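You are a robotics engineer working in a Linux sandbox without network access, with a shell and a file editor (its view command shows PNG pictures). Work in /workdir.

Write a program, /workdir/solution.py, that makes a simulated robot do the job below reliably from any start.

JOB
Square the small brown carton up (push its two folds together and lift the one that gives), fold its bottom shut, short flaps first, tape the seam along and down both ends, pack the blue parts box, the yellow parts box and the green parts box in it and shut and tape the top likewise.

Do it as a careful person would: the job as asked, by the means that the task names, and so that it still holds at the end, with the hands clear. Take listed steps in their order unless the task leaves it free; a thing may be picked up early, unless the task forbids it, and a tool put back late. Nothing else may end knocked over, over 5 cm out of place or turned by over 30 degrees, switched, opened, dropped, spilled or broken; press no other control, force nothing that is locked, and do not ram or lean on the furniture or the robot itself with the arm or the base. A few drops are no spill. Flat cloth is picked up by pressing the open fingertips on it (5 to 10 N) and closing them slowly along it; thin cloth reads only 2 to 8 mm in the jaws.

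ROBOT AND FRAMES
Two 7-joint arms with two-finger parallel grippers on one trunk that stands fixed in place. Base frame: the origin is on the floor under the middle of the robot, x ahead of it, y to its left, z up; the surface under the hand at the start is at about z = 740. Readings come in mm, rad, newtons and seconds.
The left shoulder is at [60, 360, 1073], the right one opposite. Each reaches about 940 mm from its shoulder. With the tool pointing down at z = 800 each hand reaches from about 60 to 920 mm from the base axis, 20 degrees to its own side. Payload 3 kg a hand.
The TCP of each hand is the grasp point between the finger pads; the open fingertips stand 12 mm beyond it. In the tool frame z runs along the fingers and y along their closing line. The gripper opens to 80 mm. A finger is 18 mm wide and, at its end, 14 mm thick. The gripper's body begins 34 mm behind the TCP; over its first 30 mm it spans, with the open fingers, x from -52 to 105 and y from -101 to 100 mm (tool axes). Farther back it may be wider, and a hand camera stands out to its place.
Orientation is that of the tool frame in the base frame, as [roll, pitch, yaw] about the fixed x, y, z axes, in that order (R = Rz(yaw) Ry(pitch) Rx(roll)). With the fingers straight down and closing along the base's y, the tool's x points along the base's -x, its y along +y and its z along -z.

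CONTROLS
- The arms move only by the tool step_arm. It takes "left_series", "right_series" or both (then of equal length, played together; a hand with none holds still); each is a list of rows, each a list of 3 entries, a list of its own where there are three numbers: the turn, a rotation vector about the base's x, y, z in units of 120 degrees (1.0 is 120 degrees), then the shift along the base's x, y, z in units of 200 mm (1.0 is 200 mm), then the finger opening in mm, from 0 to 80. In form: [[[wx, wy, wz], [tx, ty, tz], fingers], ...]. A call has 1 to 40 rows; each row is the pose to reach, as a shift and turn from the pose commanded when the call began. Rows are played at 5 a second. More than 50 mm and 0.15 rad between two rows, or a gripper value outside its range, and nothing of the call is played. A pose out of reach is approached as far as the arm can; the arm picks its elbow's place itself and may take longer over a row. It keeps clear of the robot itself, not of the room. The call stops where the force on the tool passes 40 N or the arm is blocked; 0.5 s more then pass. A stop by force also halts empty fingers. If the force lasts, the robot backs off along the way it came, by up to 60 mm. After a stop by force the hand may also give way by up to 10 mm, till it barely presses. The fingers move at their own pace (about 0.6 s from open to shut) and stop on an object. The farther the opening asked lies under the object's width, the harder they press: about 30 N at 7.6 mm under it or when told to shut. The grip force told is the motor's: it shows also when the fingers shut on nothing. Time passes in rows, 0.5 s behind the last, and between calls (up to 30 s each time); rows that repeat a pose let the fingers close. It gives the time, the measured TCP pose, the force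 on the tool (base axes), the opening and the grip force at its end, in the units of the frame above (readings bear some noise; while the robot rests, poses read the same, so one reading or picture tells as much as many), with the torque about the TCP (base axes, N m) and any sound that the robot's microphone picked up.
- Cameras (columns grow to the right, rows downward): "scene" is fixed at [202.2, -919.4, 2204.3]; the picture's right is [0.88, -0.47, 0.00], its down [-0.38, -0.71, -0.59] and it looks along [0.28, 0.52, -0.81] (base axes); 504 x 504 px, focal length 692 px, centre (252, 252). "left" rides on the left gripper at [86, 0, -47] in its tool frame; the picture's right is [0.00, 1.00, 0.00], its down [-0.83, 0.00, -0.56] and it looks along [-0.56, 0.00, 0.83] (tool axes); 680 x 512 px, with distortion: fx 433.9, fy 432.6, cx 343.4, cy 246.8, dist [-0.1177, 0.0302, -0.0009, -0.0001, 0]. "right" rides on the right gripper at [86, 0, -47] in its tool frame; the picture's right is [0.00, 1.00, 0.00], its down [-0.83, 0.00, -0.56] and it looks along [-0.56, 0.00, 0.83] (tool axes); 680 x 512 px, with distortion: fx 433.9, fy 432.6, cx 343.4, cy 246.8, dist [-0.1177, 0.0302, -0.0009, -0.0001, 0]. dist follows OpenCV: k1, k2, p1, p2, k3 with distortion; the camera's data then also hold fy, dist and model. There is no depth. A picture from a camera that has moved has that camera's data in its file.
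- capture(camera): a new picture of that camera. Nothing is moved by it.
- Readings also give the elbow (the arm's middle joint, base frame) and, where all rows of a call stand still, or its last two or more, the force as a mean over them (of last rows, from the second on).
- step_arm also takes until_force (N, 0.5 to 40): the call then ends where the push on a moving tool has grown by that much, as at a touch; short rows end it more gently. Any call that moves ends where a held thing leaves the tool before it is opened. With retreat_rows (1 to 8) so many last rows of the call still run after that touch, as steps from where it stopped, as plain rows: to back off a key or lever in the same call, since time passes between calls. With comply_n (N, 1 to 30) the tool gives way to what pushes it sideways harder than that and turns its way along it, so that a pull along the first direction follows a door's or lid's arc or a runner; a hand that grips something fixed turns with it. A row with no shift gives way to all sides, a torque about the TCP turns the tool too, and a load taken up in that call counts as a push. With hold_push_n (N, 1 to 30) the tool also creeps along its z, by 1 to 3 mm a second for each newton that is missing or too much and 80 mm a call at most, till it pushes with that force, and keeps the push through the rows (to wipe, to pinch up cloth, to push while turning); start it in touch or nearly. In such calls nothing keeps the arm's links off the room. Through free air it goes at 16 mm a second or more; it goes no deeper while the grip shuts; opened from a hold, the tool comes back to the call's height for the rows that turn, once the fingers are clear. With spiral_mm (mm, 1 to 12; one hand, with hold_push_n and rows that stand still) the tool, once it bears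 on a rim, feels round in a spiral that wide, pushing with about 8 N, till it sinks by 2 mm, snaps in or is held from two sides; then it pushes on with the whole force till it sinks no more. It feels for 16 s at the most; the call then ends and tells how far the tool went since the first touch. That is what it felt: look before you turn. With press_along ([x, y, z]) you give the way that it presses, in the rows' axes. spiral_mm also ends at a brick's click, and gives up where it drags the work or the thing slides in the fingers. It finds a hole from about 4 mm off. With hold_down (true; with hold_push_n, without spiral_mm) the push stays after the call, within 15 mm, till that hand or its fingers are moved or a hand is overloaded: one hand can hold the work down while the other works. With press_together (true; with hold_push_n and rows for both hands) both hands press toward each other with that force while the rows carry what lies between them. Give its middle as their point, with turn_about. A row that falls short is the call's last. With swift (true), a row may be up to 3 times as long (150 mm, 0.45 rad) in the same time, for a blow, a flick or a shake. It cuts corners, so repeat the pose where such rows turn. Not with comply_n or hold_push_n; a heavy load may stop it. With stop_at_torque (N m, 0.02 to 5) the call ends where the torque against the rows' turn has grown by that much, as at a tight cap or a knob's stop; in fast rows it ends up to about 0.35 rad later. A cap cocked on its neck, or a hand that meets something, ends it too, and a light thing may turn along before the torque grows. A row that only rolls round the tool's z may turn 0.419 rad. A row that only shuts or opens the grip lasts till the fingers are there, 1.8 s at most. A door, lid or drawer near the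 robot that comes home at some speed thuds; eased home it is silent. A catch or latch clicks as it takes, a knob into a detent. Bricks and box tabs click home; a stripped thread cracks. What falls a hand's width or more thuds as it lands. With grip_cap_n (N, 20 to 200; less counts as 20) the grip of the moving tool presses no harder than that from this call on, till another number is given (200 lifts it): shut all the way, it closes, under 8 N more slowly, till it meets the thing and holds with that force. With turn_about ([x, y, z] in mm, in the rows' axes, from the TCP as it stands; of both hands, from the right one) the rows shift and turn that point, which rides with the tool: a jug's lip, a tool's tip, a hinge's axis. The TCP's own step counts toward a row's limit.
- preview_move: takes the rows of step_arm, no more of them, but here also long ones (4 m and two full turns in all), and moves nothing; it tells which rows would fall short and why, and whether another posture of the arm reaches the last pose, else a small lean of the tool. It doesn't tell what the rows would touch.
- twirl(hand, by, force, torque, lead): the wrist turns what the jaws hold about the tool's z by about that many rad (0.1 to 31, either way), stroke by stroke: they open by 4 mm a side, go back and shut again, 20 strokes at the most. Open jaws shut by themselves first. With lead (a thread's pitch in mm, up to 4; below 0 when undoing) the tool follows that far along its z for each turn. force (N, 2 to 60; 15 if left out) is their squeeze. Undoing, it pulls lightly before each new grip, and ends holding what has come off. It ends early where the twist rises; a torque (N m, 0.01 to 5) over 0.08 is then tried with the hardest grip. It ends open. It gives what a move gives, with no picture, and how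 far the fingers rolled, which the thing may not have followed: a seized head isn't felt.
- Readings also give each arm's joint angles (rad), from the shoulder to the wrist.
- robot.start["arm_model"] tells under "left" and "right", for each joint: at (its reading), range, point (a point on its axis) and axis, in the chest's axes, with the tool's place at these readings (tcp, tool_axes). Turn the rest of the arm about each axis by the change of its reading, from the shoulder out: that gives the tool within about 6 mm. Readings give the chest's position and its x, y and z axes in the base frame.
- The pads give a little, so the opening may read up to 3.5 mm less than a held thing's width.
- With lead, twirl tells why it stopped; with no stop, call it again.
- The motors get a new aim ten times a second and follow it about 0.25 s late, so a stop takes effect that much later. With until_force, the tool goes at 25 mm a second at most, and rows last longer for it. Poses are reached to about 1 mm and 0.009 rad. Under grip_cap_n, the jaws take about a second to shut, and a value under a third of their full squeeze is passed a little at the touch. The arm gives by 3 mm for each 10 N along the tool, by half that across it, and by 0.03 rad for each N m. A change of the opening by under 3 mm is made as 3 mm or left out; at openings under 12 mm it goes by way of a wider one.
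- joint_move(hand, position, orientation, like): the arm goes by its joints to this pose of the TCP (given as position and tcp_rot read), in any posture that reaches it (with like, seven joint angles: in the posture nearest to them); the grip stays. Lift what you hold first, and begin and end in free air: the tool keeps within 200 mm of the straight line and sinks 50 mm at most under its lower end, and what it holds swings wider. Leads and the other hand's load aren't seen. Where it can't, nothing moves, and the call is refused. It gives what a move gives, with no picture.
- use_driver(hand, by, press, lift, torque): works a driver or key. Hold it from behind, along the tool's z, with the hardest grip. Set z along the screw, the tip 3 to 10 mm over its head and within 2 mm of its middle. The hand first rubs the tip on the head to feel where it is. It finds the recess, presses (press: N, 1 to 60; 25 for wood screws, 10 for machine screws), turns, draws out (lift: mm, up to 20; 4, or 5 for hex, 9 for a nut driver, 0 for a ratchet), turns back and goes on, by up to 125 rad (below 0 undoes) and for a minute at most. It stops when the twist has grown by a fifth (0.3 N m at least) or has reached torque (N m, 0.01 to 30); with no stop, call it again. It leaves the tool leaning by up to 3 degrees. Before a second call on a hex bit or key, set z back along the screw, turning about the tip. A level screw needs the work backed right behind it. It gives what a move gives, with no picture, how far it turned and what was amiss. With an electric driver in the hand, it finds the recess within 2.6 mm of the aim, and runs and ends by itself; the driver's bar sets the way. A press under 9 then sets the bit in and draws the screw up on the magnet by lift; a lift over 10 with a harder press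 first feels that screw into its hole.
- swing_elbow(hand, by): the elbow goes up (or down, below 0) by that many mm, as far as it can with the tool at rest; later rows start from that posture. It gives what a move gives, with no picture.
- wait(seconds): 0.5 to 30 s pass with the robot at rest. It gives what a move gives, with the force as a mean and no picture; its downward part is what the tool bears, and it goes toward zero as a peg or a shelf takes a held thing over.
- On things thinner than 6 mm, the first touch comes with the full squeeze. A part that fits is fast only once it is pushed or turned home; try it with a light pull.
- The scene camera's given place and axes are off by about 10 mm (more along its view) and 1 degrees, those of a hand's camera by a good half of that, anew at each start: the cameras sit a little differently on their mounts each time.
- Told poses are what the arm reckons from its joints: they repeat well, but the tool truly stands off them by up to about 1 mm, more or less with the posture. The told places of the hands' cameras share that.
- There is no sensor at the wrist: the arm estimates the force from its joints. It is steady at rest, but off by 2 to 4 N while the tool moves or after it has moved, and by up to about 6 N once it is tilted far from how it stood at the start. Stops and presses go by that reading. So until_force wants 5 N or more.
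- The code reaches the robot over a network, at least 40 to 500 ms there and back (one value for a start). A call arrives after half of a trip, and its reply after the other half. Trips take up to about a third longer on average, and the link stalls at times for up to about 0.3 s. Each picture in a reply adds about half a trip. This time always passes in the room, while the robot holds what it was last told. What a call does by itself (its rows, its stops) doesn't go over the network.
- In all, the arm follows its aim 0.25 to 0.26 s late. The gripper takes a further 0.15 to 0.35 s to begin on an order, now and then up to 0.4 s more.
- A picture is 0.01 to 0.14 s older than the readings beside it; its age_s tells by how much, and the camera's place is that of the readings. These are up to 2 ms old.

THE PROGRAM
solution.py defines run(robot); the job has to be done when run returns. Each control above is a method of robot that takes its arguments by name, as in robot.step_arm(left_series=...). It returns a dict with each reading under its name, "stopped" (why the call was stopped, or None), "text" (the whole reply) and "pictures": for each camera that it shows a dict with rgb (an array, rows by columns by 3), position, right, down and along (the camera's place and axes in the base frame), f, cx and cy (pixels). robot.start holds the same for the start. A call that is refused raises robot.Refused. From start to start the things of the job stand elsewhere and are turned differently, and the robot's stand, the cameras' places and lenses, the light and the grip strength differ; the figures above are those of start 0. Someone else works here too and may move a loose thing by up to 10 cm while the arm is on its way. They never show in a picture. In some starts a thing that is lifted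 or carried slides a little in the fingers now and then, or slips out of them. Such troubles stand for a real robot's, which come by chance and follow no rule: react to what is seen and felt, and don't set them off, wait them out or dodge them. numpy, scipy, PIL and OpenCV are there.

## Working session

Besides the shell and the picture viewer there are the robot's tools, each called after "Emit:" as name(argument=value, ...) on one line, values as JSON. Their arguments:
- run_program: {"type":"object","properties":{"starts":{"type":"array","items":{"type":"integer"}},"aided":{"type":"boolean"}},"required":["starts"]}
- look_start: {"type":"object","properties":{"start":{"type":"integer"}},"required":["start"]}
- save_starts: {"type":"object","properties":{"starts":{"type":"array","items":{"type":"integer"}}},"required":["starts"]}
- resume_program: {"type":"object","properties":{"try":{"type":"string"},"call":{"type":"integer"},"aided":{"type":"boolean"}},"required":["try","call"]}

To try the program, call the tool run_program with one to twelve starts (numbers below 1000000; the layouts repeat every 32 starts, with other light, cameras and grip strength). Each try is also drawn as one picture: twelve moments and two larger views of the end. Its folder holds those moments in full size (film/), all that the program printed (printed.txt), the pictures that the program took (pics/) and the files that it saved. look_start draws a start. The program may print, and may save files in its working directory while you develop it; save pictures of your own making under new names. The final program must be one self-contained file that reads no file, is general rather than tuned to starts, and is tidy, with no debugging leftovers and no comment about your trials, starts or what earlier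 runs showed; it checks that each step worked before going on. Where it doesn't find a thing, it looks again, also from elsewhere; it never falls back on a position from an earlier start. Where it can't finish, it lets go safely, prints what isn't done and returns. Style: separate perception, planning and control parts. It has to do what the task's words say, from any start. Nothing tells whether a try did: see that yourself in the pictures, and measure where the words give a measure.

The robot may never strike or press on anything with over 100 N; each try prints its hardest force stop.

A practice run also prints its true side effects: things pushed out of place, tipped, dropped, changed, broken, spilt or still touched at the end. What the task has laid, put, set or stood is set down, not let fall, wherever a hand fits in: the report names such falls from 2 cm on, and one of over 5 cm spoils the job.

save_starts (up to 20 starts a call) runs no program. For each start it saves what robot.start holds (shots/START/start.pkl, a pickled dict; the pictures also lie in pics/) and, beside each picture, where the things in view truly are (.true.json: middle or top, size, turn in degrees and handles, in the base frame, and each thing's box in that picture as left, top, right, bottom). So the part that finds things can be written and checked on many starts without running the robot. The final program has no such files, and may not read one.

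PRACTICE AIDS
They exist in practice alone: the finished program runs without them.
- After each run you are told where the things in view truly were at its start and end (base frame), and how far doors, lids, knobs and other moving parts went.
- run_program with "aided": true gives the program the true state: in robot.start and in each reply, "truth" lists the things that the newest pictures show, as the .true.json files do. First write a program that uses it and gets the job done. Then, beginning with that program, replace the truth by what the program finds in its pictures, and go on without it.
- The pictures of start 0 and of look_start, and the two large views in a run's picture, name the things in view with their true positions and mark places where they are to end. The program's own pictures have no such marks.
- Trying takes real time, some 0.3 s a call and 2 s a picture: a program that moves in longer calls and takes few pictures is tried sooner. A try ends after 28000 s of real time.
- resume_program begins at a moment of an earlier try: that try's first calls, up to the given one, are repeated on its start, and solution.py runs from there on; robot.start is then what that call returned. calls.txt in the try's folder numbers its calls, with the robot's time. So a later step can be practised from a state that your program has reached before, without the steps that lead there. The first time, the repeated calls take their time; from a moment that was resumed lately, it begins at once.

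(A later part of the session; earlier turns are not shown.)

Emit:
run_program(starts=[248,249,250,251,252,253,254,255])

```text
start 248: the program ran to its end; ended at 964 s after 443 calls; force stops 0; side effects: none; picture: runs/102_start248/film.png
truly, at the start (base frame, mm): small brown carton middle [730.0, -200.0, 742.0], turned -90.0 degrees; blue parts box middle [640.0, 136.0, 760.0], turned -1.0 degrees; small brown carton inside top [685.0, -200.0, 828.0], turned -90.0 degrees; yellow parts box middle [739.0, -2.0, 760.0], turned -27.0 degrees; green parts box middle [879.0, 79.0, 760.0], turned -4.0 degrees; small brown carton back bottom flap middle [636.0, -370.0, 752.0], turned to 0.0 degrees (shut 90.0, open 0.0); small brown carton front bottom flap middle [636.0, -200.0, 742.0], turned to 0.0 degrees (shut 90.0, open 0.0); small brown carton right bottom flap middle [640.0, -405.0, 745.0], turned to -0.0 degrees (shut 90.0, open 0.0); small brown carton left bottom flap middle [640.0, -165.0, 749.0], turned to 0.0 degrees (shut 90.0, open 0.0); red button middle [640.0, 280.0, 746.0], turned -90.0 degrees; small brown carton back wall middle [730.0, -370.0, 752.0], turned to 178.0 degrees (shut 90.0, open 0.0); blue upper shell middle [760.0, 260.0, 750.0], turned 5.0 degrees; small brown carton right wall middle [730.0, -405.0, 745.0], turned to 2.0 degrees (shut 90.0, open 0.0); small brown carton left wall middle [730.0, -165.0, 749.0], turned to 2.0 degrees (shut 90.0, open 0.0); cream shaft socket middle [633.0, 359.0, 750.0], turned -80.0 degrees; white catch middle [699.0, 365.0, 745.0], turned -105.0 degrees
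truly, at the end (base frame, mm): small brown carton middle [655.0, -300.0, 792.0], turned 170.0 degrees; cream shaft socket middle [633.0, 359.0, 750.0], turned -80.0 degrees; yellow lock block middle [620.0, 455.0, 748.0], turned -70.0 degrees; red button middle [640.0, 280.0, 746.0], turned -90.0 degrees; white catch middle [699.0, 365.0, 745.0], turned -105.0 degrees; red tape gun middle [736.0, -566.0, 769.0], turned 20.0 degrees; small brown carton front top flap middle [662.0, -257.0, 843.0], turned to 90.2 degrees (shut 90.0, open 0.0); blue upper shell middle [760.0, 260.0, 750.0], turned 5.0 degrees
truly, parts that move: small brown carton back bottom flap turns from 90 (shut) to 0 (open) degrees: 0 at the start, -3 to 90.3 on the way, 90 at the end; small brown carton front bottom flap turns from 90 (shut) to 0 (open) degrees: 0 at the start, -4.3 to 90.3 on the way, 90 at the end; small brown carton right bottom flap turns from 90 (shut) to 0 (open) degrees: -0 at the start, -0.1 to 118 on the way, 89.7 at the end; small brown carton left bottom flap turns from 90 (shut) to 0 (open) degrees: 0 at the start, 0 to 117 on the way, 89.7 at the end; small brown carton back wall turns from 90 (shut) to 0 (open) degrees: 178 at the start, 90.2 to 178 on the way, 90.7 at the end; small brown carton right wall turns from 90 (shut) to 0 (open) degrees: 2 at the start, 2 to 89.8 on the way, 89.3 at the end; small brown carton left wall turns from 90 (shut) to 0 (open) degrees: 2 at the start, 2 to 89.8 on the way, 89.3 at the end; small brown carton back top flap turns from 90 (shut) to 0 (open) degrees: 0 at the start, -0.4 to 90.3 on the way, 90.3 at the end
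Trouble in square_up: the yellow parts box is not where it was.
Trouble in pack: the held thing has slipped out.
Done.

start 249: the program ran to its end; ended at 888 s after 385 calls; force stops 0; side effects: none; picture: runs/102_start249/film.png
truly, at the start (base frame, mm): small brown carton middle [725.0, -290.0, 742.0], turned -89.0 degrees; blue parts box middle [604.0, 9.0, 760.0], turned 96.0 degrees; small brown carton inside top [680.0, -291.0, 828.0], turned -89.0 degrees; yellow parts box middle [695.0, 5.0, 760.0], turned -69.0 degrees; green parts box middle [788.0, 98.0, 760.0], turned 93.0 degrees; red button middle [640.0, 230.0, 746.0], turned -90.0 degrees; small brown carton left bottom flap middle [634.0, -257.0, 749.0], turned to 0.0 degrees (shut 90.0, open 0.0); small brown carton front bottom flap middle [631.0, -292.0, 742.0], turned to 0.0 degrees (shut 90.0, open 0.0); cream shaft socket middle [633.0, 309.0, 750.0], turned -80.0 degrees; blue upper shell middle [760.0, 210.0, 750.0], turned 5.0 degrees; small brown carton left wall middle [724.0, -255.0, 749.0], turned to 2.0 degrees (shut 90.0, open 0.0); small brown carton back bottom flap middle [635.0, -462.0, 752.0], turned to 0.0 degrees (shut 90.0, open 0.0); white catch middle [699.0, 315.0, 745.0], turned -105.0 degrees; small brown carton right bottom flap middle [639.0, -497.0, 745.0], turned to -0.0 degrees (shut 90.0, open 0.0); yellow lock block middle [620.0, 405.0, 748.0], turned -70.0 degrees
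truly, at the end (base frame, mm): small brown carton middle [657.0, -301.0, 792.0], turned 170.0 degrees; small brown carton front top flap middle [665.0, -259.0, 843.0], turned to 90.2 degrees (shut 90.0, open 0.0)
truly, parts that move: small brown carton left bottom flap turns from 90 (shut) to 0 (open) degrees: 0 at the start, 0 to 114.7 on the way, 89.7 at the end; small brown carton front bottom flap turns from 90 (shut) to 0 (open) degrees: 0 at the start, -4.7 to 90.3 on the way, 90 at the end; small brown carton left wall turns from 90 (shut) to 0 (open) degrees: 2 at the start, 2 to 89.6 on the way, 89.3 at the end; small brown carton back bottom flap turns from 90 (shut) to 0 (open) degrees: 0 at the start, -2.9 to 90.3 on the way, 90 at the end; small brown carton right bottom flap turns from 90 (shut) to 0 (open) degrees: -0 at the start, -0.2 to 116.4 on the way, 89.7 at the end; small brown carton back wall turns from 90 (shut) to 0 (open) degrees: 178 at the start, 90.4 to 178 on the way, 90.7 at the end; small brown carton right wall turns from 90 (shut) to 0 (open) degrees: 2 at the start, 2 to 89.6 on the way, 89.3 at the end; small brown carton left top flap turns from 90 (shut) to 0 (open) degrees: 0 at the start, -0.5 to 116.9 on the way, 90 at the end
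Done.

start 250: the program ran to its end; ended at 973 s after 386 calls; force stops 0; side effects: none; picture: runs/102_start250/film.png
truly, at the start (base frame, mm): small brown carton middle [688.0, -115.0, 742.0], turned -96.0 degrees; blue parts box middle [710.0, 249.0, 760.0], turned 31.0 degrees; small brown carton inside top [643.0, -110.0, 828.0], turned -96.0 degrees; yellow parts box middle [729.0, 93.0, 760.0], turned -76.0 degrees; green parts box middle [919.0, 209.0, 760.0], turned 142.0 degrees; small brown carton front bottom flap middle [594.0, -105.0, 742.0], turned to 0.0 degrees (shut 90.0, open 0.0); small brown carton left bottom flap middle [602.0, -71.0, 749.0], turned to 0.0 degrees (shut 90.0, open 0.0); small brown carton back bottom flap middle [578.0, -274.0, 752.0], turned to 0.0 degrees (shut 90.0, open 0.0); small brown carton left wall middle [691.0, -80.0, 749.0], turned to 2.0 degrees (shut 90.0, open 0.0); small brown carton back wall middle [671.0, -284.0, 752.0], turned to 178.0 degrees (shut 90.0, open 0.0); red button middle [640.0, 380.0, 746.0], turned -90.0 degrees; small brown carton left top flap middle [781.0, -88.0, 749.0], turned to 0.0 degrees (shut 90.0, open 0.0); small brown carton front top flap middle [781.0, -124.0, 742.0], turned to 0.0 degrees (shut 90.0, open 0.0); cream shaft socket middle [633.0, 459.0, 750.0], turned -80.0 degrees; small brown carton back top flap middle [765.0, -293.0, 752.0], turned to 0.0 degrees (shut 90.0, open 0.0); blue upper shell middle [760.0, 360.0, 750.0], turned 5.0 degrees
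truly, at the end (base frame, mm): small brown carton middle [656.0, -299.0, 792.0], turned 170.0 degrees; red button middle [640.0, 380.0, 746.0], turned -90.0 degrees; blue upper shell middle [760.0, 360.0, 750.0], turned 5.0 degrees; small brown carton front top flap middle [663.0, -257.0, 843.0], turned to 90.2 degrees (shut 90.0, open 0.0)
truly, parts that move: small brown carton front bottom flap turns from 90 (shut) to 0 (open) degrees: 0 at the start, -3.6 to 90.3 on the way, 90 at the end; small brown carton left bottom flap turns from 90 (shut) to 0 (open) degrees: 0 at the start, 0 to 117.5 on the way, 89.7 at the end; small brown carton back bottom flap turns from 90 (shut) to 0 (open) degrees: 0 at the start, -3 to 90.3 on the way, 90 at the end; small brown carton left wall turns from 90 (shut) to 0 (open) degrees: 2 at the start, 2 to 89.6 on the way, 89.2 at the end; small brown carton back wall turns from 90 (shut) to 0 (open) degrees: 178 at the start, 90.4 to 178 on the way, 90.8 at the end; small brown carton left top flap turns from 90 (shut) to 0 (open) degrees: 0 at the start, 0 to 118.6 on the way, 90 at the end; small brown carton front top flap turns from 90 (shut) to 0 (open) degrees: 0 at the start, -5.7 to 90.3 on the way, 90.2 at the end; small brown carton back top flap turns from 90 (shut) to 0 (open) degrees: 0 at the start, -0.4 to 90.3 on the way, 90.3 at the end
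Done.

start 251: the program ran to its end; ended at 946 s after 405 calls; force stops 0; side effects: none; picture: runs/102_start251/film.png
truly, at the start (base frame, mm): small brown carton middle [682.0, -214.0, 742.0], turned -98.0 degrees; blue parts box middle [642.0, 138.0, 760.0], turned -179.0 degrees; small brown carton inside top [638.0, -208.0, 828.0], turned -98.0 degrees; yellow parts box middle [756.0, 23.0, 760.0], turned 97.0 degrees; green parts box middle [809.0, 172.0, 760.0], turned 167.0 degrees; small brown carton back bottom flap middle [566.0, -370.0, 752.0], turned to 0.0 degrees (shut 90.0, open 0.0); small brown carton front bottom flap middle [589.0, -201.0, 742.0], turned to 0.0 degrees (shut 90.0, open 0.0); small brown carton left bottom flap middle [598.0, -167.0, 749.0], turned to 0.0 degrees (shut 90.0, open 0.0); small brown carton back wall middle [659.0, -382.0, 752.0], turned to 178.0 degrees (shut 90.0, open 0.0); small brown carton left wall middle [687.0, -179.0, 749.0], turned to 2.0 degrees (shut 90.0, open 0.0); small brown carton back top flap middle [752.0, -395.0, 752.0], turned to 0.0 degrees (shut 90.0, open 0.0); red button middle [640.0, 280.0, 746.0], turned -90.0 degrees; small brown carton front top flap middle [775.0, -227.0, 742.0], turned to 0.0 degrees (shut 90.0, open 0.0); small brown carton left top flap middle [776.0, -192.0, 749.0], turned to 0.0 degrees (shut 90.0, open 0.0); cream shaft socket middle [633.0, 359.0, 750.0], turned -80.0 degrees; blue upper shell middle [760.0, 260.0, 750.0], turned 5.0 degrees
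truly, at the end (base frame, mm): small brown carton middle [658.0, -303.0, 792.0], turned 170.0 degrees; red button middle [640.0, 280.0, 746.0], turned -90.0 degrees; small brown carton front top flap middle [666.0, -260.0, 843.0], turned to 90.2 degrees (shut 90.0, open 0.0); blue upper shell middle [760.0, 260.0, 750.0], turned 5.0 degrees
truly, parts that move: small brown carton back bottom flap turns from 90 (shut) to 0 (open) degrees: 0 at the start, -3.1 to 90.3 on the way, 90 at the end; small brown carton front bottom flap turns from 90 (shut) to 0 (open) degrees: 0 at the start, -3.8 to 90.3 on the way, 90 at the end; small brown carton left bottom flap turns from 90 (shut) to 0 (open) degrees: 0 at the start, 0 to 117.5 on the way, 89.7 at the end; small brown carton back wall turns from 90 (shut) to 0 (open) degrees: 178 at the start, 90.4 to 178 on the way, 90.8 at the end; small brown carton left wall turns from 90 (shut) to 0 (open) degrees: 2 at the start, 2 to 89.6 on the way, 89.2 at the end; small brown carton back top flap turns from 90 (shut) to 0 (open) degrees: 0 at the start, -0.4 to 90.3 on the way, 90.3 at the end; small brown carton front top flap turns from 90 (shut) to 0 (open) degrees: 0 at the start, -6 to 90.3 on the way, 90.2 at the end; small brown carton left top flap turns from 90 (shut) to 0 (open) degrees: 0 at the start, -0.5 to 118.3 on the way, 90 at the end
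Trouble in pack: the blue parts box is not where it was.
Done.

start 252: the program ran to its end; ended at 955 s after 434 calls; force stops 0; side effects: none; picture: runs/102_start252/film.png
truly, at the start (base frame, mm): small brown carton middle [670.0, -288.0, 742.0], turned -86.0 degrees; blue parts box middle [613.0, -64.0, 760.0], turned 74.0 degrees; small brown carton inside top [626.0, -291.0, 828.0], turned -86.0 degrees; yellow parts box middle [764.0, 8.0, 760.0], turned -84.0 degrees; green parts box middle [865.0, 33.0, 760.0], turned 97.0 degrees; small brown carton left bottom flap middle [578.0, -259.0, 749.0], turned to 0.0 degrees (shut 90.0, open 0.0); small brown carton front bottom flap middle [576.0, -294.0, 742.0], turned to 0.0 degrees (shut 90.0, open 0.0); small brown carton back bottom flap middle [587.0, -463.0, 752.0], turned to 0.0 degrees (shut 90.0, open 0.0); small brown carton left wall middle [668.0, -253.0, 749.0], turned to 2.0 degrees (shut 90.0, open 0.0); red button middle [640.0, 230.0, 746.0], turned -90.0 degrees; blue upper shell middle [760.0, 210.0, 750.0], turned 5.0 degrees; small brown carton right bottom flap middle [593.0, -498.0, 745.0], turned to -0.0 degrees (shut 90.0, open 0.0); cream shaft socket middle [633.0, 308.0, 750.0], turned -80.0 degrees; small brown carton back wall middle [681.0, -458.0, 752.0], turned to 178.0 degrees (shut 90.0, open 0.0); white catch middle [699.0, 315.0, 745.0], turned -105.0 degrees; small brown carton left top flap middle [758.0, -247.0, 749.0], turned to 0.0 degrees (shut 90.0, open 0.0)
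truly, at the end (base frame, mm): small brown carton middle [657.0, -294.0, 792.0], turned 168.0 degrees; yellow lock block middle [620.0, 405.0, 748.0], turned -70.0 degrees; cream shaft socket middle [633.0, 308.0, 750.0], turned -80.0 degrees; red button middle [640.0, 230.0, 746.0], turned -90.0 degrees; white catch middle [699.0, 315.0, 745.0], turned -105.0 degrees; small brown carton front top flap middle [666.0, -252.0, 843.0], turned to 90.2 degrees (shut 90.0, open 0.0)
truly, parts that move: small brown carton left bottom flap turns from 90 (shut) to 0 (open) degrees: 0 at the start, 0 to 117.7 on the way, 89.7 at the end; small brown carton front bottom flap turns from 90 (shut) to 0 (open) degrees: 0 at the start, -4.3 to 90.3 on the way, 90 at the end; small brown carton back bottom flap turns from 90 (shut) to 0 (open) degrees: 0 at the start, -2.9 to 90.3 on the way, 90 at the end; small brown carton left wall turns from 90 (shut) to 0 (open) degrees: 2 at the start, 2 to 89.8 on the way, 89.2 at the end; small brown carton right bottom flap turns from 90 (shut) to 0 (open) degrees: -0 at the start, -0.2 to 119.3 on the way, 89.7 at the end; small brown carton back wall turns from 90 (shut) to 0 (open) degrees: 178 at the start, 90.2 to 178 on the way, 90.8 at the end; small brown carton left top flap turns from 90 (shut) to 0 (open) degrees: 0 at the start, -0.7 to 118.1 on the way, 90 at the end; small brown carton front top flap turns from 90 (shut) to 0 (open) degrees: 0 at the start, -4.8 to 90.3 on the way, 90.2 at the end
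Trouble in pack: the green parts box is not where it was.
Done.

start 253: the program ran to its end; ended at 912 s after 380 calls; force stops 0; side effects: none; picture: runs/102_start253/film.png
truly, at the start (base frame, mm): small brown carton middle [730.0, -150.0, 742.0], turned -90.0 degrees; blue parts box middle [608.0, 138.0, 760.0], turned -161.0 degrees; small brown carton inside top [685.0, -150.0, 828.0], turned -90.0 degrees; yellow parts box middle [747.0, 131.0, 760.0], turned -110.0 degrees; green parts box middle [893.0, 164.0, 760.0], turned -91.0 degrees; small brown carton back bottom flap middle [636.0, -320.0, 752.0], turned to 0.0 degrees (shut 90.0, open 0.0); small brown carton right bottom flap middle [640.0, -355.0, 745.0], turned to -0.0 degrees (shut 90.0, open 0.0); small brown carton front bottom flap middle [636.0, -150.0, 742.0], turned to 0.0 degrees (shut 90.0, open 0.0); small brown carton left bottom flap middle [640.0, -115.0, 749.0], turned to 0.0 degrees (shut 90.0, open 0.0); yellow lock block middle [620.0, 505.0, 748.0], turned -70.0 degrees; small brown carton back wall middle [730.0, -320.0, 752.0], turned to 178.0 degrees (shut 90.0, open 0.0); small brown carton right wall middle [730.0, -355.0, 745.0], turned to 2.0 degrees (shut 90.0, open 0.0); blue lower shell middle [755.0, 620.0, 752.0], turned -10.0 degrees; small brown carton left wall middle [730.0, -115.0, 749.0], turned to 2.0 degrees (shut 90.0, open 0.0); steel spring middle [695.0, 495.0, 744.0], turned -90.0 degrees; cream shaft socket middle [633.0, 409.0, 750.0], turned -80.0 degrees
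truly, at the end (base frame, mm): small brown carton middle [656.0, -298.0, 792.0], turned 170.0 degrees; cream shaft socket middle [633.0, 409.0, 750.0], turned -80.0 degrees; red button middle [640.0, 330.0, 746.0], turned -90.0 degrees; yellow lock block middle [620.0, 505.0, 748.0], turned -70.0 degrees; white catch middle [699.0, 415.0, 745.0], turned -105.0 degrees; blue upper shell middle [760.0, 310.0, 750.0], turned 5.0 degrees; small brown carton front top flap middle [663.0, -256.0, 843.0], turned to 90.2 degrees (shut 90.0, open 0.0)
truly, parts that move: small brown carton back bottom flap turns from 90 (shut) to 0 (open) degrees: 0 at the start, -2.9 to 90.3 on the way, 90 at the end; small brown carton right bottom flap turns from 90 (shut) to 0 (open) degrees: -0 at the start, -0.4 to 118.8 on the way, 89.7 at the end; small brown carton front bottom flap turns from 90 (shut) to 0 (open) degrees: 0 at the start, -3.8 to 90.3 on the way, 90 at the end; small brown carton left bottom flap turns from 90 (shut) to 0 (open) degrees: 0 at the start, 0 to 116.7 on the way, 89.7 at the end; small brown carton back wall turns from 90 (shut) to 0 (open) degrees: 178 at the start, 90.3 to 178 on the way, 90.8 at the end; small brown carton right wall turns from 90 (shut) to 0 (open) degrees: 2 at the start, 2 to 89.7 on the way, 89.2 at the end; small brown carton left wall turns from 90 (shut) to 0 (open) degrees: 2 at the start, 2 to 89.7 on the way, 89.2 at the end; small brown carton left top flap turns from 90 (shut) to 0 (open) degrees: 0 at the start, -0.2 to 117.4 on the way, 90 at the end
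Done.

start 254: the program ran to its end; ended at 932 s after 409 calls; force stops 0; side effects: none; picture: runs/102_start254/film.png
truly, at the start (base frame, mm): small brown carton middle [713.0, -246.0, 742.0], turned -101.0 degrees; blue parts box middle [625.0, 8.0, 760.0], turned 70.0 degrees; small brown carton inside top [669.0, -238.0, 828.0], turned -101.0 degrees; yellow parts box middle [743.0, 176.0, 760.0], turned 17.0 degrees; green parts box middle [750.0, -43.0, 760.0], turned 6.0 degrees; small brown carton back bottom flap middle [587.0, -395.0, 752.0], turned to 0.0 degrees (shut 90.0, open 0.0); small brown carton right bottom flap middle [584.0, -430.0, 745.0], turned to -0.0 degrees (shut 90.0, open 0.0); small brown carton front bottom flap middle [621.0, -228.0, 742.0], turned to 0.0 degrees (shut 90.0, open 0.0); small brown carton back wall middle [679.0, -413.0, 752.0], turned to 178.0 degrees (shut 90.0, open 0.0); small brown carton right wall middle [672.0, -448.0, 745.0], turned to 2.0 degrees (shut 90.0, open 0.0); small brown carton left bottom flap middle [631.0, -194.0, 749.0], turned to 0.0 degrees (shut 90.0, open 0.0); red button middle [640.0, 280.0, 746.0], turned -90.0 degrees; cream shaft socket middle [633.0, 359.0, 750.0], turned -80.0 degrees; blue upper shell middle [760.0, 260.0, 750.0], turned 5.0 degrees; small brown carton left wall middle [720.0, -212.0, 749.0], turned to 2.0 degrees (shut 90.0, open 0.0); white catch middle [699.0, 365.0, 745.0], turned -105.0 degrees
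truly, at the end (base frame, mm): small brown carton middle [656.0, -298.0, 792.0], turned 169.0 degrees; cream shaft socket middle [633.0, 359.0, 750.0], turned -80.0 degrees; yellow lock block middle [620.0, 455.0, 748.0], turned -70.0 degrees; red button middle [640.0, 280.0, 746.0], turned -90.0 degrees; white catch middle [699.0, 365.0, 745.0], turned -105.0 degrees; red tape gun middle [724.0, -629.0, 769.0], turned 5.0 degrees; small brown carton front top flap middle [664.0, -256.0, 843.0], turned to 90.2 degrees (shut 90.0, open 0.0); blue upper shell middle [760.0, 260.0, 750.0], turned 5.0 degrees
truly, parts that move: small brown carton back bottom flap turns from 90 (shut) to 0 (open) degrees: 0 at the start, -3 to 90.3 on the way, 90 at the end; small brown carton right bottom flap turns from 90 (shut) to 0 (open) degrees: -0 at the start, -0.4 to 118.3 on the way, 89.7 at the end; small brown carton front bottom flap turns from 90 (shut) to 0 (open) degrees: 0 at the start, -4.4 to 90.3 on the way, 90 at the end; small brown carton back wall turns from 90 (shut) to 0 (open) degrees: 178 at the start, 89.1 to 178 on the way, 90.7 at the end; small brown carton right wall turns from 90 (shut) to 0 (open) degrees: 2 at the start, 2 to 90.9 on the way, 89.3 at the end; small brown carton left bottom flap turns from 90 (shut) to 0 (open) degrees: 0 at the start, 0 to 116.3 on the way, 89.7 at the end; small brown carton left wall turns from 90 (shut) to 0 (open) degrees: 2 at the start, 2 to 90.9 on the way, 89.3 at the end; small brown carton back top flap turns from 90 (shut) to 0 (open) degrees: 0 at the start, -0.4 to 90.3 on the way, 90.3 at the end
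Trouble in square_up: the green parts box is not where it was.
Done.

start 255: the program ran to its end; ended at 857 s after 390 calls; force stops 0; side effects: none; picture: runs/102_start255/film.png
truly, at the start (base frame, mm): small brown carton middle [686.0, -208.0, 742.0], turned -89.0 degrees; blue parts box middle [606.0, 34.0, 760.0], turned -127.0 degrees; small brown carton inside top [641.0, -209.0, 828.0], turned -89.0 degrees; yellow parts box middle [729.0, 124.0, 760.0], turned -124.0 degrees; green parts box middle [821.0, 3.0, 760.0], turned 165.0 degrees; red button middle [640.0, 280.0, 746.0], turned -90.0 degrees; small brown carton front bottom flap middle [592.0, -210.0, 742.0], turned to 0.0 degrees (shut 90.0, open 0.0); small brown carton back bottom flap middle [596.0, -380.0, 752.0], turned to 0.0 degrees (shut 90.0, open 0.0); small brown carton left bottom flap middle [595.0, -175.0, 749.0], turned to 0.0 degrees (shut 90.0, open 0.0); cream shaft socket middle [633.0, 358.0, 750.0], turned -80.0 degrees; small brown carton right bottom flap middle [601.0, -415.0, 745.0], turned to -0.0 degrees (shut 90.0, open 0.0); blue upper shell middle [760.0, 260.0, 750.0], turned 5.0 degrees; white catch middle [699.0, 365.0, 745.0], turned -105.0 degrees; small brown carton back wall middle [690.0, -378.0, 752.0], turned to 178.0 degrees (shut 90.0, open 0.0); small brown carton left wall middle [685.0, -173.0, 749.0], turned to 2.0 degrees (shut 90.0, open 0.0); small brown carton right wall middle [691.0, -413.0, 745.0], turned to 2.0 degrees (shut 90.0, open 0.0)
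truly, at the end (base frame, mm): small brown carton middle [657.0, -302.0, 792.0], turned 170.0 degrees; cream shaft socket middle [633.0, 358.0, 750.0], turned -80.0 degrees; yellow lock block middle [620.0, 455.0, 748.0], turned -70.0 degrees; red button middle [640.0, 280.0, 746.0], turned -90.0 degrees; white catch middle [699.0, 365.0, 745.0], turned -105.0 degrees; small brown carton front top flap middle [664.0, -259.0, 843.0], turned to 90.2 degrees (shut 90.0, open 0.0); blue upper shell middle [760.0, 260.0, 750.0], turned 5.0 degrees; red tape gun middle [751.0, -569.0, 769.0], turned -5.0 degrees
truly, parts that move: small brown carton front bottom flap turns from 90 (shut) to 0 (open) degrees: 0 at the start, -4.8 to 90.3 on the way, 90 at the end; small brown carton back bottom flap turns from 90 (shut) to 0 (open) degrees: 0 at the start, -2.9 to 90.3 on the way, 90 at the end; small brown carton left bottom flap turns from 90 (shut) to 0 (open) degrees: 0 at the start, 0 to 117.8 on the way, 89.7 at the end; small brown carton right bottom flap turns from 90 (shut) to 0 (open) degrees: -0 at the start, -0.5 to 118.4 on the way, 89.7 at the end; small brown carton back wall turns from 90 (shut) to 0 (open) degrees: 178 at the start, 90.6 to 178 on the way, 90.7 at the end; small brown carton left wall turns from 90 (shut) to 0 (open) degrees: 2 at the start, 2 to 89.4 on the way, 89.3 at the end; small brown carton right wall turns from 90 (shut) to 0 (open) degrees: 2 at the start, 2 to 89.4 on the way, 89.3 at the end; small brown carton left top flap turns from 90 (shut) to 0 (open) degrees: 0 at the start, -0.4 to 117.9 on the way, 90 at the end
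Done.
```

Emit:
run_program(starts=[256,257,258,259,260,261,262,264])

```text
start 256: the program ran to its end; ended at 1029 s after 459 calls; force stops 0; side effects: none; picture: runs/103_start256/film.png
truly, at the start (base frame, mm): small brown carton middle [730.0, -100.0, 742.0], turned -90.0 degrees; blue parts box middle [637.0, 227.0, 760.0], turned 119.0 degrees; small brown carton inside top [685.0, -100.0, 828.0], turned -90.0 degrees; yellow parts box middle [662.0, 92.0, 760.0], turned 39.0 degrees; green parts box middle [856.0, 103.0, 760.0], turned -52.0 degrees; small brown carton back bottom flap middle [636.0, -270.0, 752.0], turned to 0.0 degrees (shut 90.0, open 0.0); small brown carton right bottom flap middle [640.0, -305.0, 745.0], turned to -0.0 degrees (shut 90.0, open 0.0); small brown carton back wall middle [730.0, -270.0, 752.0], turned to 178.0 degrees (shut 90.0, open 0.0); small brown carton right wall middle [730.0, -305.0, 745.0], turned to 2.0 degrees (shut 90.0, open 0.0); red button middle [640.0, 380.0, 746.0], turned -90.0 degrees; small brown carton back top flap middle [824.0, -270.0, 752.0], turned to 0.0 degrees (shut 90.0, open 0.0); cream shaft socket middle [633.0, 458.0, 750.0], turned -80.0 degrees; small brown carton right top flap middle [820.0, -305.0, 745.0], turned to -0.0 degrees (shut 90.0, open 0.0); small brown carton front bottom flap middle [636.0, -100.0, 742.0], turned to 0.0 degrees (shut 90.0, open 0.0); small brown carton left bottom flap middle [640.0, -65.0, 749.0], turned to 0.0 degrees (shut 90.0, open 0.0); blue upper shell middle [760.0, 360.0, 750.0], turned 5.0 degrees
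truly, at the end (base frame, mm): small brown carton middle [666.0, -314.0, 792.0], turned 173.0 degrees; small brown carton front top flap middle [671.0, -271.0, 843.0], turned to 90.2 degrees (shut 90.0, open 0.0); small brown carton right top flap middle [597.0, -217.0, 839.0], turned to 90.0 degrees (shut 90.0, open 0.0)
truly, parts that move: small brown carton back bottom flap turns from 90 (shut) to 0 (open) degrees: 0 at the start, -3 to 90.3 on the way, 90 at the end; small brown carton right bottom flap turns from 90 (shut) to 0 (open) degrees: -0 at the start, -0 to 117.2 on the way, 89.7 at the end; small brown carton back wall turns from 90 (shut) to 0 (open) degrees: 178 at the start, 90.3 to 178 on the way, 90.8 at the end; small brown carton right wall turns from 90 (shut) to 0 (open) degrees: 2 at the start, 2 to 89.7 on the way, 89.2 at the end; small brown carton back top flap turns from 90 (shut) to 0 (open) degrees: 0 at the start, -0.4 to 90.3 on the way, 90.3 at the end; small brown carton right top flap turns from 90 (shut) to 0 (open) degrees: -0 at the start, -0 to 116.6 on the way, 90 at the end; small brown carton front bottom flap turns from 90 (shut) to 0 (open) degrees: 0 at the start, -4.8 to 90.3 on the way, 90 at the end; small brown carton left bottom flap turns from 90 (shut) to 0 (open) degrees: 0 at the start, 0 to 116.5 on the way, 89.7 at the end
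Trouble in pack: the held thing has slipped out.
Trouble in pack: the held thing has slipped out.
Done.

start 257: the program ran to its end; ended at 1031 s after 392 calls; force stops 0; side effects: none; picture: runs/103_start257/film.png
truly, at the start (base frame, mm): small brown carton middle [708.0, -159.0, 742.0], turned -84.0 degrees; blue parts box middle [613.0, 119.0, 760.0], turned 8.0 degrees; small brown carton inside top [663.0, -164.0, 828.0], turned -84.0 degrees; yellow parts box middle [759.0, 68.0, 760.0], turned -75.0 degrees; green parts box middle [875.0, 53.0, 760.0], turned 87.0 degrees; red button middle [640.0, 330.0, 746.0], turned -90.0 degrees; blue upper shell middle [760.0, 310.0, 750.0], turned 5.0 degrees; cream shaft socket middle [633.0, 409.0, 750.0], turned -80.0 degrees; white catch middle [699.0, 415.0, 745.0], turned -105.0 degrees; small brown carton back bottom flap middle [632.0, -338.0, 752.0], turned to 0.0 degrees (shut 90.0, open 0.0); small brown carton right bottom flap middle [640.0, -373.0, 745.0], turned to -0.0 degrees (shut 90.0, open 0.0); small brown carton back wall middle [725.0, -328.0, 752.0], turned to 178.0 degrees (shut 90.0, open 0.0); small brown carton front bottom flap middle [614.0, -169.0, 742.0], turned to 0.0 degrees (shut 90.0, open 0.0); small brown carton right wall middle [729.0, -363.0, 745.0], turned to 2.0 degrees (shut 90.0, open 0.0); small brown carton left bottom flap middle [615.0, -134.0, 749.0], turned to 0.0 degrees (shut 90.0, open 0.0); yellow lock block middle [620.0, 505.0, 748.0], turned -70.0 degrees
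truly, at the end (base frame, mm): small brown carton middle [657.0, -304.0, 792.0], turned 171.0 degrees; cream shaft socket middle [633.0, 409.0, 750.0], turned -80.0 degrees; red button middle [640.0, 330.0, 746.0], turned -90.0 degrees; yellow lock block middle [620.0, 505.0, 748.0], turned -70.0 degrees; small brown carton front top flap middle [664.0, -262.0, 843.0], turned to 90.2 degrees (shut 90.0, open 0.0)
truly, parts that move: small brown carton back bottom flap turns from 90 (shut) to 0 (open) degrees: 0 at the start, -3 to 90.3 on the way, 90 at the end; small brown carton right bottom flap turns from 90 (shut) to 0 (open) degrees: -0 at the start, -0.2 to 125.2 on the way, 89.7 at the end; small brown carton back wall turns from 90 (shut) to 0 (open) degrees: 178 at the start, 90 to 178 on the way, 90.8 at the end; small brown carton front bottom flap turns from 90 (shut) to 0 (open) degrees: 0 at the start, -3.7 to 90.3 on the way, 90 at the end; small brown carton right wall turns from 90 (shut) to 0 (open) degrees: 2 at the start, 2 to 90 on the way, 89.2 at the end; small brown carton left bottom flap turns from 90 (shut) to 0 (open) degrees: 0 at the start, 0 to 116.7 on the way, 89.7 at the end; small brown carton left wall turns from 90 (shut) to 0 (open) degrees: 2 at the start, 2 to 90 on the way, 89.2 at the end; small brown carton left top flap turns from 90 (shut) to 0 (open) degrees: 0 at the start, -0.2 to 117.3 on the way, 90 at the end
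Done.

start 258: the program ran to its end; ended at 848 s after 383 calls; force stops 0; side effects: none; picture: runs/103_start258/film.png
truly, at the start (base frame, mm): small brown carton middle [730.0, -100.0, 742.0], turned -90.0 degrees; blue parts box middle [616.0, 189.0, 760.0], turned -42.0 degrees; small brown carton inside top [685.0, -100.0, 828.0], turned -90.0 degrees; yellow parts box middle [737.0, 121.0, 760.0], turned 73.0 degrees; green parts box middle [868.0, 172.0, 760.0], turned -26.0 degrees; small brown carton back bottom flap middle [636.0, -270.0, 752.0], turned to 0.0 degrees (shut 90.0, open 0.0); small brown carton right bottom flap middle [640.0, -305.0, 745.0], turned to -0.0 degrees (shut 90.0, open 0.0); small brown carton back wall middle [730.0, -270.0, 752.0], turned to 178.0 degrees (shut 90.0, open 0.0); small brown carton right wall middle [730.0, -305.0, 745.0], turned to 2.0 degrees (shut 90.0, open 0.0); small brown carton front bottom flap middle [636.0, -100.0, 742.0], turned to 0.0 degrees (shut 90.0, open 0.0); small brown carton left bottom flap middle [640.0, -65.0, 749.0], turned to 0.0 degrees (shut 90.0, open 0.0); small brown carton back top flap middle [824.0, -270.0, 752.0], turned to 0.0 degrees (shut 90.0, open 0.0); small brown carton right top flap middle [820.0, -305.0, 745.0], turned to -0.0 degrees (shut 90.0, open 0.0); small brown carton left wall middle [730.0, -65.0, 749.0], turned to 2.0 degrees (shut 90.0, open 0.0); red button middle [640.0, 380.0, 746.0], turned -90.0 degrees; small brown carton front top flap middle [824.0, -100.0, 742.0], turned to 0.0 degrees (shut 90.0, open 0.0)
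truly, at the end (base frame, mm): small brown carton middle [656.0, -298.0, 792.0], turned 169.0 degrees; white catch middle [699.0, 465.0, 745.0], turned -105.0 degrees; small brown carton front top flap middle [664.0, -256.0, 843.0], turned to 90.2 degrees (shut 90.0, open 0.0)
truly, parts that move: small brown carton back bottom flap turns from 90 (shut) to 0 (open) degrees: 0 at the start, -3 to 90.3 on the way, 90 at the end; small brown carton right bottom flap turns from 90 (shut) to 0 (open) degrees: -0 at the start, -0.1 to 117.8 on the way, 89.7 at the end; small brown carton back wall turns from 90 (shut) to 0 (open) degrees: 178 at the start, 90.1 to 178 on the way, 90.7 at the end; small brown carton right wall turns from 90 (shut) to 0 (open) degrees: 2 at the start, 2 to 89.9 on the way, 89.3 at the end; small brown carton front bottom flap turns from 90 (shut) to 0 (open) degrees: 0 at the start, -4.4 to 90.3 on the way, 90 at the end; small brown carton left bottom flap turns from 90 (shut) to 0 (open) degrees: 0 at the start, 0 to 116.9 on the way, 89.7 at the end; small brown carton back top flap turns from 90 (shut) to 0 (open) degrees: 0 at the start, -0.3 to 90.3 on the way, 90.3 at the end; small brown carton right top flap turns from 90 (shut) to 0 (open) degrees: -0 at the start, -0 to 116.9 on the way, 90 at the end
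Done.

start 259: the program ran to its end; ended at 1023 s after 402 calls; force stops 0; side effects: none; picture: runs/103_start259/film.png
truly, at the start (base frame, mm): small brown carton middle [657.0, -166.0, 742.0], turned -84.0 degrees; blue parts box middle [619.0, 88.0, 760.0], turned 121.0 degrees; small brown carton inside top [612.0, -170.0, 828.0], turned -84.0 degrees; yellow parts box middle [731.0, 41.0, 760.0], turned -79.0 degrees; green parts box middle [890.0, 118.0, 760.0], turned 169.0 degrees; red button middle [640.0, 280.0, 746.0], turned -90.0 degrees; small brown carton front bottom flap middle [563.0, -175.0, 742.0], turned to 0.0 degrees (shut 90.0, open 0.0); small brown carton left bottom flap middle [564.0, -139.0, 749.0], turned to 0.0 degrees (shut 90.0, open 0.0); small brown carton back bottom flap middle [580.0, -344.0, 752.0], turned to 0.0 degrees (shut 90.0, open 0.0); small brown carton left wall middle [653.0, -131.0, 749.0], turned to 2.0 degrees (shut 90.0, open 0.0); cream shaft socket middle [633.0, 358.0, 750.0], turned -80.0 degrees; small brown carton back wall middle [673.0, -335.0, 752.0], turned to 178.0 degrees (shut 90.0, open 0.0); blue upper shell middle [760.0, 260.0, 750.0], turned 5.0 degrees; small brown carton right bottom flap middle [587.0, -378.0, 745.0], turned to -0.0 degrees (shut 90.0, open 0.0); white catch middle [699.0, 365.0, 745.0], turned -105.0 degrees; small brown carton right wall middle [677.0, -370.0, 745.0], turned to 2.0 degrees (shut 90.0, open 0.0)
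truly, at the end (base frame, mm): small brown carton middle [656.0, -313.0, 792.0], turned 174.0 degrees; cream shaft socket middle [633.0, 358.0, 750.0], turned -80.0 degrees; yellow lock block middle [620.0, 455.0, 748.0], turned -70.0 degrees; red button middle [640.0, 280.0, 746.0], turned -90.0 degrees; white catch middle [699.0, 365.0, 745.0], turned -105.0 degrees; small brown carton front top flap middle [661.0, -270.0, 843.0], turned to 90.2 degrees (shut 90.0, open 0.0); small brown carton right top flap middle [586.0, -218.0, 839.0], turned to 90.0 degrees (shut 90.0, open 0.0); blue upper shell middle [760.0, 260.0, 750.0], turned 5.0 degrees
truly, parts that move: small brown carton front bottom flap turns from 90 (shut) to 0 (open) degrees: 0 at the start, -3.8 to 90.3 on the way, 90 at the end; small brown carton left bottom flap turns from 90 (shut) to 0 (open) degrees: 0 at the start, 0 to 116.7 on the way, 89.7 at the end; small brown carton back bottom flap turns from 90 (shut) to 0 (open) degrees: 0 at the start, -3 to 90.3 on the way, 90 at the end; small brown carton left wall turns from 90 (shut) to 0 (open) degrees: 2 at the start, 2 to 89.8 on the way, 89.2 at the end; small brown carton back wall turns from 90 (shut) to 0 (open) degrees: 178 at the start, 90.2 to 178 on the way, 90.8 at the end; small brown carton right bottom flap turns from 90 (shut) to 0 (open) degrees: -0 at the start, -0 to 119.2 on the way, 89.7 at the end; small brown carton right wall turns from 90 (shut) to 0 (open) degrees: 2 at the start, 2 to 89.8 on the way, 89.2 at the end; small brown carton back top flap turns from 90 (shut) to 0 (open) degrees: 0 at the start, -0.3 to 90.3 on the way, 90.3 at the end
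Done.

start 260: the program ran to its end; ended at 955 s after 410 calls; force stops 0; side effects: none; picture: runs/103_start260/film.png
truly, at the start (base frame, mm): small brown carton middle [730.0, -100.0, 742.0], turned -90.0 degrees; blue parts box middle [602.0, 96.0, 760.0], turned -124.0 degrees; small brown carton inside top [685.0, -100.0, 828.0], turned -90.0 degrees; yellow parts box middle [730.0, 140.0, 760.0], turned -93.0 degrees; green parts box middle [903.0, 117.0, 760.0], turned -11.0 degrees; small brown carton back bottom flap middle [636.0, -270.0, 752.0], turned to 0.0 degrees (shut 90.0, open 0.0); small brown carton right bottom flap middle [640.0, -305.0, 745.0], turned to -0.0 degrees (shut 90.0, open 0.0); small brown carton back wall middle [730.0, -270.0, 752.0], turned to 178.0 degrees (shut 90.0, open 0.0); red button middle [640.0, 380.0, 746.0], turned -90.0 degrees; small brown carton right wall middle [730.0, -305.0, 745.0], turned to 2.0 degrees (shut 90.0, open 0.0); small brown carton front bottom flap middle [636.0, -100.0, 742.0], turned to 0.0 degrees (shut 90.0, open 0.0); blue upper shell middle [760.0, 360.0, 750.0], turned 5.0 degrees; cream shaft socket middle [633.0, 459.0, 750.0], turned -80.0 degrees; small brown carton left bottom flap middle [640.0, -65.0, 749.0], turned to 0.0 degrees (shut 90.0, open 0.0); small brown carton back top flap middle [824.0, -270.0, 752.0], turned to 0.0 degrees (shut 90.0, open 0.0); white catch middle [699.0, 465.0, 745.0], turned -105.0 degrees
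truly, at the end (base frame, mm): small brown carton middle [656.0, -296.0, 792.0], turned 170.0 degrees; red button middle [640.0, 380.0, 746.0], turned -90.0 degrees; cream shaft socket middle [633.0, 459.0, 750.0], turned -80.0 degrees; yellow lock block middle [620.0, 555.0, 748.0], turned -70.0 degrees; white catch middle [699.0, 465.0, 745.0], turned -105.0 degrees; small brown carton front top flap middle [664.0, -253.0, 843.0], turned to 90.2 degrees (shut 90.0, open 0.0)
truly, parts that move: small brown carton back bottom flap turns from 90 (shut) to 0 (open) degrees: 0 at the start, -3 to 90.3 on the way, 90 at the end; small brown carton right bottom flap turns from 90 (shut) to 0 (open) degrees: -0 at the start, -0.7 to 119 on the way, 89.7 at the end; small brown carton back wall turns from 90 (shut) to 0 (open) degrees: 178 at the start, 89.3 to 178 on the way, 90.7 at the end; small brown carton right wall turns from 90 (shut) to 0 (open) degrees: 2 at the start, 2 to 90.7 on the way, 89.3 at the end; small brown carton front bottom flap turns from 90 (shut) to 0 (open) degrees: 0 at the start, -4.3 to 90.3 on the way, 90 at the end; small brown carton left bottom flap turns from 90 (shut) to 0 (open) degrees: 0 at the start, 0 to 116.8 on the way, 89.7 at the end; small brown carton back top flap turns from 90 (shut) to 0 (open) degrees: 0 at the start, -0.5 to 90.3 on the way, 90.3 at the end; small brown carton left wall turns from 90 (shut) to 0 (open) degrees: 2 at the start, 2 to 90.7 on the way, 89.3 at the end
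Trouble in square_up: the green parts box is not where it was.
Done.

start 261: the program ran to its end; ended at 1188 s after 468 calls; force stops 0; side effects: none; picture: runs/103_start261/film.png
truly, at the start (base frame, mm): small brown carton middle [717.0, -142.0, 742.0], turned -100.0 degrees; blue parts box middle [632.0, 82.0, 760.0], turned -32.0 degrees; small brown carton inside top [673.0, -134.0, 828.0], turned -100.0 degrees; yellow parts box middle [744.0, 132.0, 760.0], turned -91.0 degrees; green parts box middle [895.0, 66.0, 760.0], turned -42.0 degrees; small brown carton back bottom flap middle [594.0, -292.0, 752.0], turned to 0.0 degrees (shut 90.0, open 0.0); small brown carton back wall middle [687.0, -309.0, 752.0], turned to 178.0 degrees (shut 90.0, open 0.0); red button middle [640.0, 330.0, 746.0], turned -90.0 degrees; cream shaft socket middle [633.0, 409.0, 750.0], turned -80.0 degrees; small brown carton back top flap middle [779.0, -325.0, 752.0], turned to 0.0 degrees (shut 90.0, open 0.0); small brown carton front bottom flap middle [625.0, -125.0, 742.0], turned to 0.0 degrees (shut 90.0, open 0.0); blue upper shell middle [760.0, 310.0, 750.0], turned 5.0 degrees; white catch middle [699.0, 415.0, 745.0], turned -105.0 degrees; small brown carton left bottom flap middle [635.0, -91.0, 749.0], turned to 0.0 degrees (shut 90.0, open 0.0); small brown carton left wall middle [723.0, -107.0, 749.0], turned to 2.0 degrees (shut 90.0, open 0.0); yellow lock block middle [620.0, 505.0, 748.0], turned -70.0 degrees
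truly, at the end (base frame, mm): small brown carton middle [653.0, -299.0, 792.0], turned 169.0 degrees; blue upper shell middle [760.0, 310.0, 750.0], turned 5.0 degrees; small brown carton front top flap middle [661.0, -256.0, 843.0], turned to 90.2 degrees (shut 90.0, open 0.0)
truly, parts that move: small brown carton back bottom flap turns from 90 (shut) to 0 (open) degrees: 0 at the start, -2.9 to 90.3 on the way, 90 at the end; small brown carton back wall turns from 90 (shut) to 0 (open) degrees: 178 at the start, 90.2 to 178 on the way, 90.9 at the end; small brown carton back top flap turns from 90 (shut) to 0 (open) degrees: 0 at the start, -0.2 to 90.3 on the way, 90.3 at the end; small brown carton front bottom flap turns from 90 (shut) to 0 (open) degrees: 0 at the start, -3.5 to 90.3 on the way, 90 at the end; small brown carton left bottom flap turns from 90 (shut) to 0 (open) degrees: 0 at the start, 0 to 117.4 on the way, 89.7 at the end; small brown carton left wall turns from 90 (shut) to 0 (open) degrees: 2 at the start, 2 to 89.8 on the way, 89.1 at the end; small brown carton left top flap turns from 90 (shut) to 0 (open) degrees: 0 at the start, -0.3 to 117.7 on the way, 90 at the end; small brown carton front top flap turns from 90 (shut) to 0 (open) degrees: 0 at the start, -5.3 to 90.3 on the way, 90.2 at the end
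Trouble in square_up: the carton is not as it should be.
Done.

start 262: the program ran to its end; ended at 1056 s after 383 calls; force stops 0; side effects: none; picture: runs/103_start262/film.png
truly, at the start (base frame, mm): small brown carton middle [730.0, -100.0, 742.0], turned -90.0 degrees; blue parts box middle [602.0, 223.0, 760.0], turned 135.0 degrees; small brown carton inside top [685.0, -100.0, 828.0], turned -90.0 degrees; yellow parts box middle [730.0, 140.0, 760.0], turned -93.0 degrees; green parts box middle [850.0, 142.0, 760.0], turned -174.0 degrees; small brown carton back bottom flap middle [636.0, -270.0, 752.0], turned to 0.0 degrees (shut 90.0, open 0.0); small brown carton right bottom flap middle [640.0, -305.0, 745.0], turned to -0.0 degrees (shut 90.0, open 0.0); red button middle [640.0, 380.0, 746.0], turned -90.0 degrees; small brown carton back wall middle [730.0, -270.0, 752.0], turned to 178.0 degrees (shut 90.0, open 0.0); small brown carton front bottom flap middle [636.0, -100.0, 742.0], turned to 0.0 degrees (shut 90.0, open 0.0); small brown carton left bottom flap middle [640.0, -65.0, 749.0], turned to 0.0 degrees (shut 90.0, open 0.0); cream shaft socket middle [633.0, 459.0, 750.0], turned -80.0 degrees; small brown carton left wall middle [730.0, -65.0, 749.0], turned to 2.0 degrees (shut 90.0, open 0.0); blue upper shell middle [760.0, 360.0, 750.0], turned 5.0 degrees; white catch middle [699.0, 465.0, 745.0], turned -105.0 degrees; small brown carton back top flap middle [824.0, -270.0, 752.0], turned to 0.0 degrees (shut 90.0, open 0.0)
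truly, at the end (base frame, mm): small brown carton middle [658.0, -301.0, 792.0], turned 169.0 degrees; red button middle [640.0, 380.0, 746.0], turned -90.0 degrees; cream shaft socket middle [633.0, 459.0, 750.0], turned -80.0 degrees; yellow lock block middle [620.0, 555.0, 748.0], turned -70.0 degrees; white catch middle [699.0, 465.0, 745.0], turned -105.0 degrees; blue upper shell middle [760.0, 360.0, 750.0], turned 5.0 degrees; small brown carton front top flap middle [666.0, -258.0, 843.0], turned to 90.2 degrees (shut 90.0, open 0.0)
truly, parts that move: small brown carton back bottom flap turns from 90 (shut) to 0 (open) degrees: 0 at the start, -3.1 to 90.3 on the way, 90 at the end; small brown carton right bottom flap turns from 90 (shut) to 0 (open) degrees: -0 at the start, -0.2 to 118.2 on the way, 89.7 at the end; small brown carton back wall turns from 90 (shut) to 0 (open) degrees: 178 at the start, 89.8 to 178 on the way, 90.8 at the end; small brown carton front bottom flap turns from 90 (shut) to 0 (open) degrees: 0 at the start, -3.6 to 90.3 on the way, 90 at the end; small brown carton left bottom flap turns from 90 (shut) to 0 (open) degrees: 0 at the start, 0 to 116.5 on the way, 89.7 at the end; small brown carton left wall turns from 90 (shut) to 0 (open) degrees: 2 at the start, 2 to 90.2 on the way, 89.2 at the end; small brown carton back top flap turns from 90 (shut) to 0 (open) degrees: 0 at the start, -0.3 to 90.3 on the way, 90.3 at the end; small brown carton left top flap turns from 90 (shut) to 0 (open) degrees: 0 at the start, -0.3 to 117.5 on the way, 90 at the end
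Done.

start 264: the program ran to its end; ended at 903 s after 410 calls; force stops 0; side effects: none; picture: runs/103_start264/film.png
truly, at the start (base frame, mm): small brown carton middle [737.0, -171.0, 742.0], turned -101.0 degrees; blue parts box middle [616.0, 123.0, 760.0], turned 87.0 degrees; small brown carton inside top [694.0, -162.0, 828.0], turned -101.0 degrees; yellow parts box middle [730.0, 40.0, 760.0], turned -93.0 degrees; green parts box middle [828.0, 120.0, 760.0], turned -109.0 degrees; small brown carton back bottom flap middle [612.0, -319.0, 752.0], turned to 0.0 degrees (shut 90.0, open 0.0); red button middle [640.0, 280.0, 746.0], turned -90.0 degrees; cream shaft socket middle [633.0, 358.0, 750.0], turned -80.0 degrees; white catch middle [699.0, 365.0, 745.0], turned -105.0 degrees; blue upper shell middle [760.0, 260.0, 750.0], turned 5.0 degrees; small brown carton back wall middle [704.0, -337.0, 752.0], turned to 178.0 degrees (shut 90.0, open 0.0); yellow lock block middle [620.0, 455.0, 748.0], turned -70.0 degrees; steel spring middle [695.0, 445.0, 744.0], turned -90.0 degrees; small brown carton front bottom flap middle [645.0, -152.0, 742.0], turned to 0.0 degrees (shut 90.0, open 0.0); small brown carton left bottom flap middle [656.0, -118.0, 749.0], turned to 0.0 degrees (shut 90.0, open 0.0); small brown carton back top flap middle [796.0, -356.0, 752.0], turned to 0.0 degrees (shut 90.0, open 0.0)
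truly, at the end (base frame, mm): small brown carton middle [659.0, -310.0, 792.0], turned 174.0 degrees; cream shaft socket middle [633.0, 358.0, 750.0], turned -80.0 degrees; yellow lock block middle [620.0, 455.0, 748.0], turned -70.0 degrees; red button middle [640.0, 280.0, 746.0], turned -90.0 degrees; white catch middle [699.0, 365.0, 745.0], turned -105.0 degrees; small brown carton front top flap middle [664.0, -267.0, 843.0], turned to 90.2 degrees (shut 90.0, open 0.0); small brown carton right top flap middle [589.0, -215.0, 839.0], turned to 90.0 degrees (shut 90.0, open 0.0); blue upper shell middle [760.0, 260.0, 750.0], turned 5.0 degrees
truly, parts that move: small brown carton back bottom flap turns from 90 (shut) to 0 (open) degrees: 0 at the start, -3 to 90.3 on the way, 90 at the end; small brown carton back wall turns from 90 (shut) to 0 (open) degrees: 178 at the start, 88.2 to 178 on the way, 90.7 at the end; small brown carton front bottom flap turns from 90 (shut) to 0 (open) degrees: 0 at the start, -5.6 to 90.3 on the way, 90 at the end; small brown carton left bottom flap turns from 90 (shut) to 0 (open) degrees: 0 at the start, 0 to 115.9 on the way, 89.7 at the end; small brown carton back top flap turns from 90 (shut) to 0 (open) degrees: 0 at the start, -0.5 to 90.3 on the way, 90.3 at the end; small brown carton left wall turns from 90 (shut) to 0 (open) degrees: 2 at the start, 2 to 91.8 on the way, 89.3 at the end; small brown carton left top flap turns from 90 (shut) to 0 (open) degrees: 0 at the start, -0.6 to 116.6 on the way, 90 at the end; small brown carton right bottom flap turns from 90 (shut) to 0 (open) degrees: -0 at the start, -0 to 116.6 on the way, 89.7 at the end
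Trouble in tape_seam: the held thing has slipped out.
Done.
```

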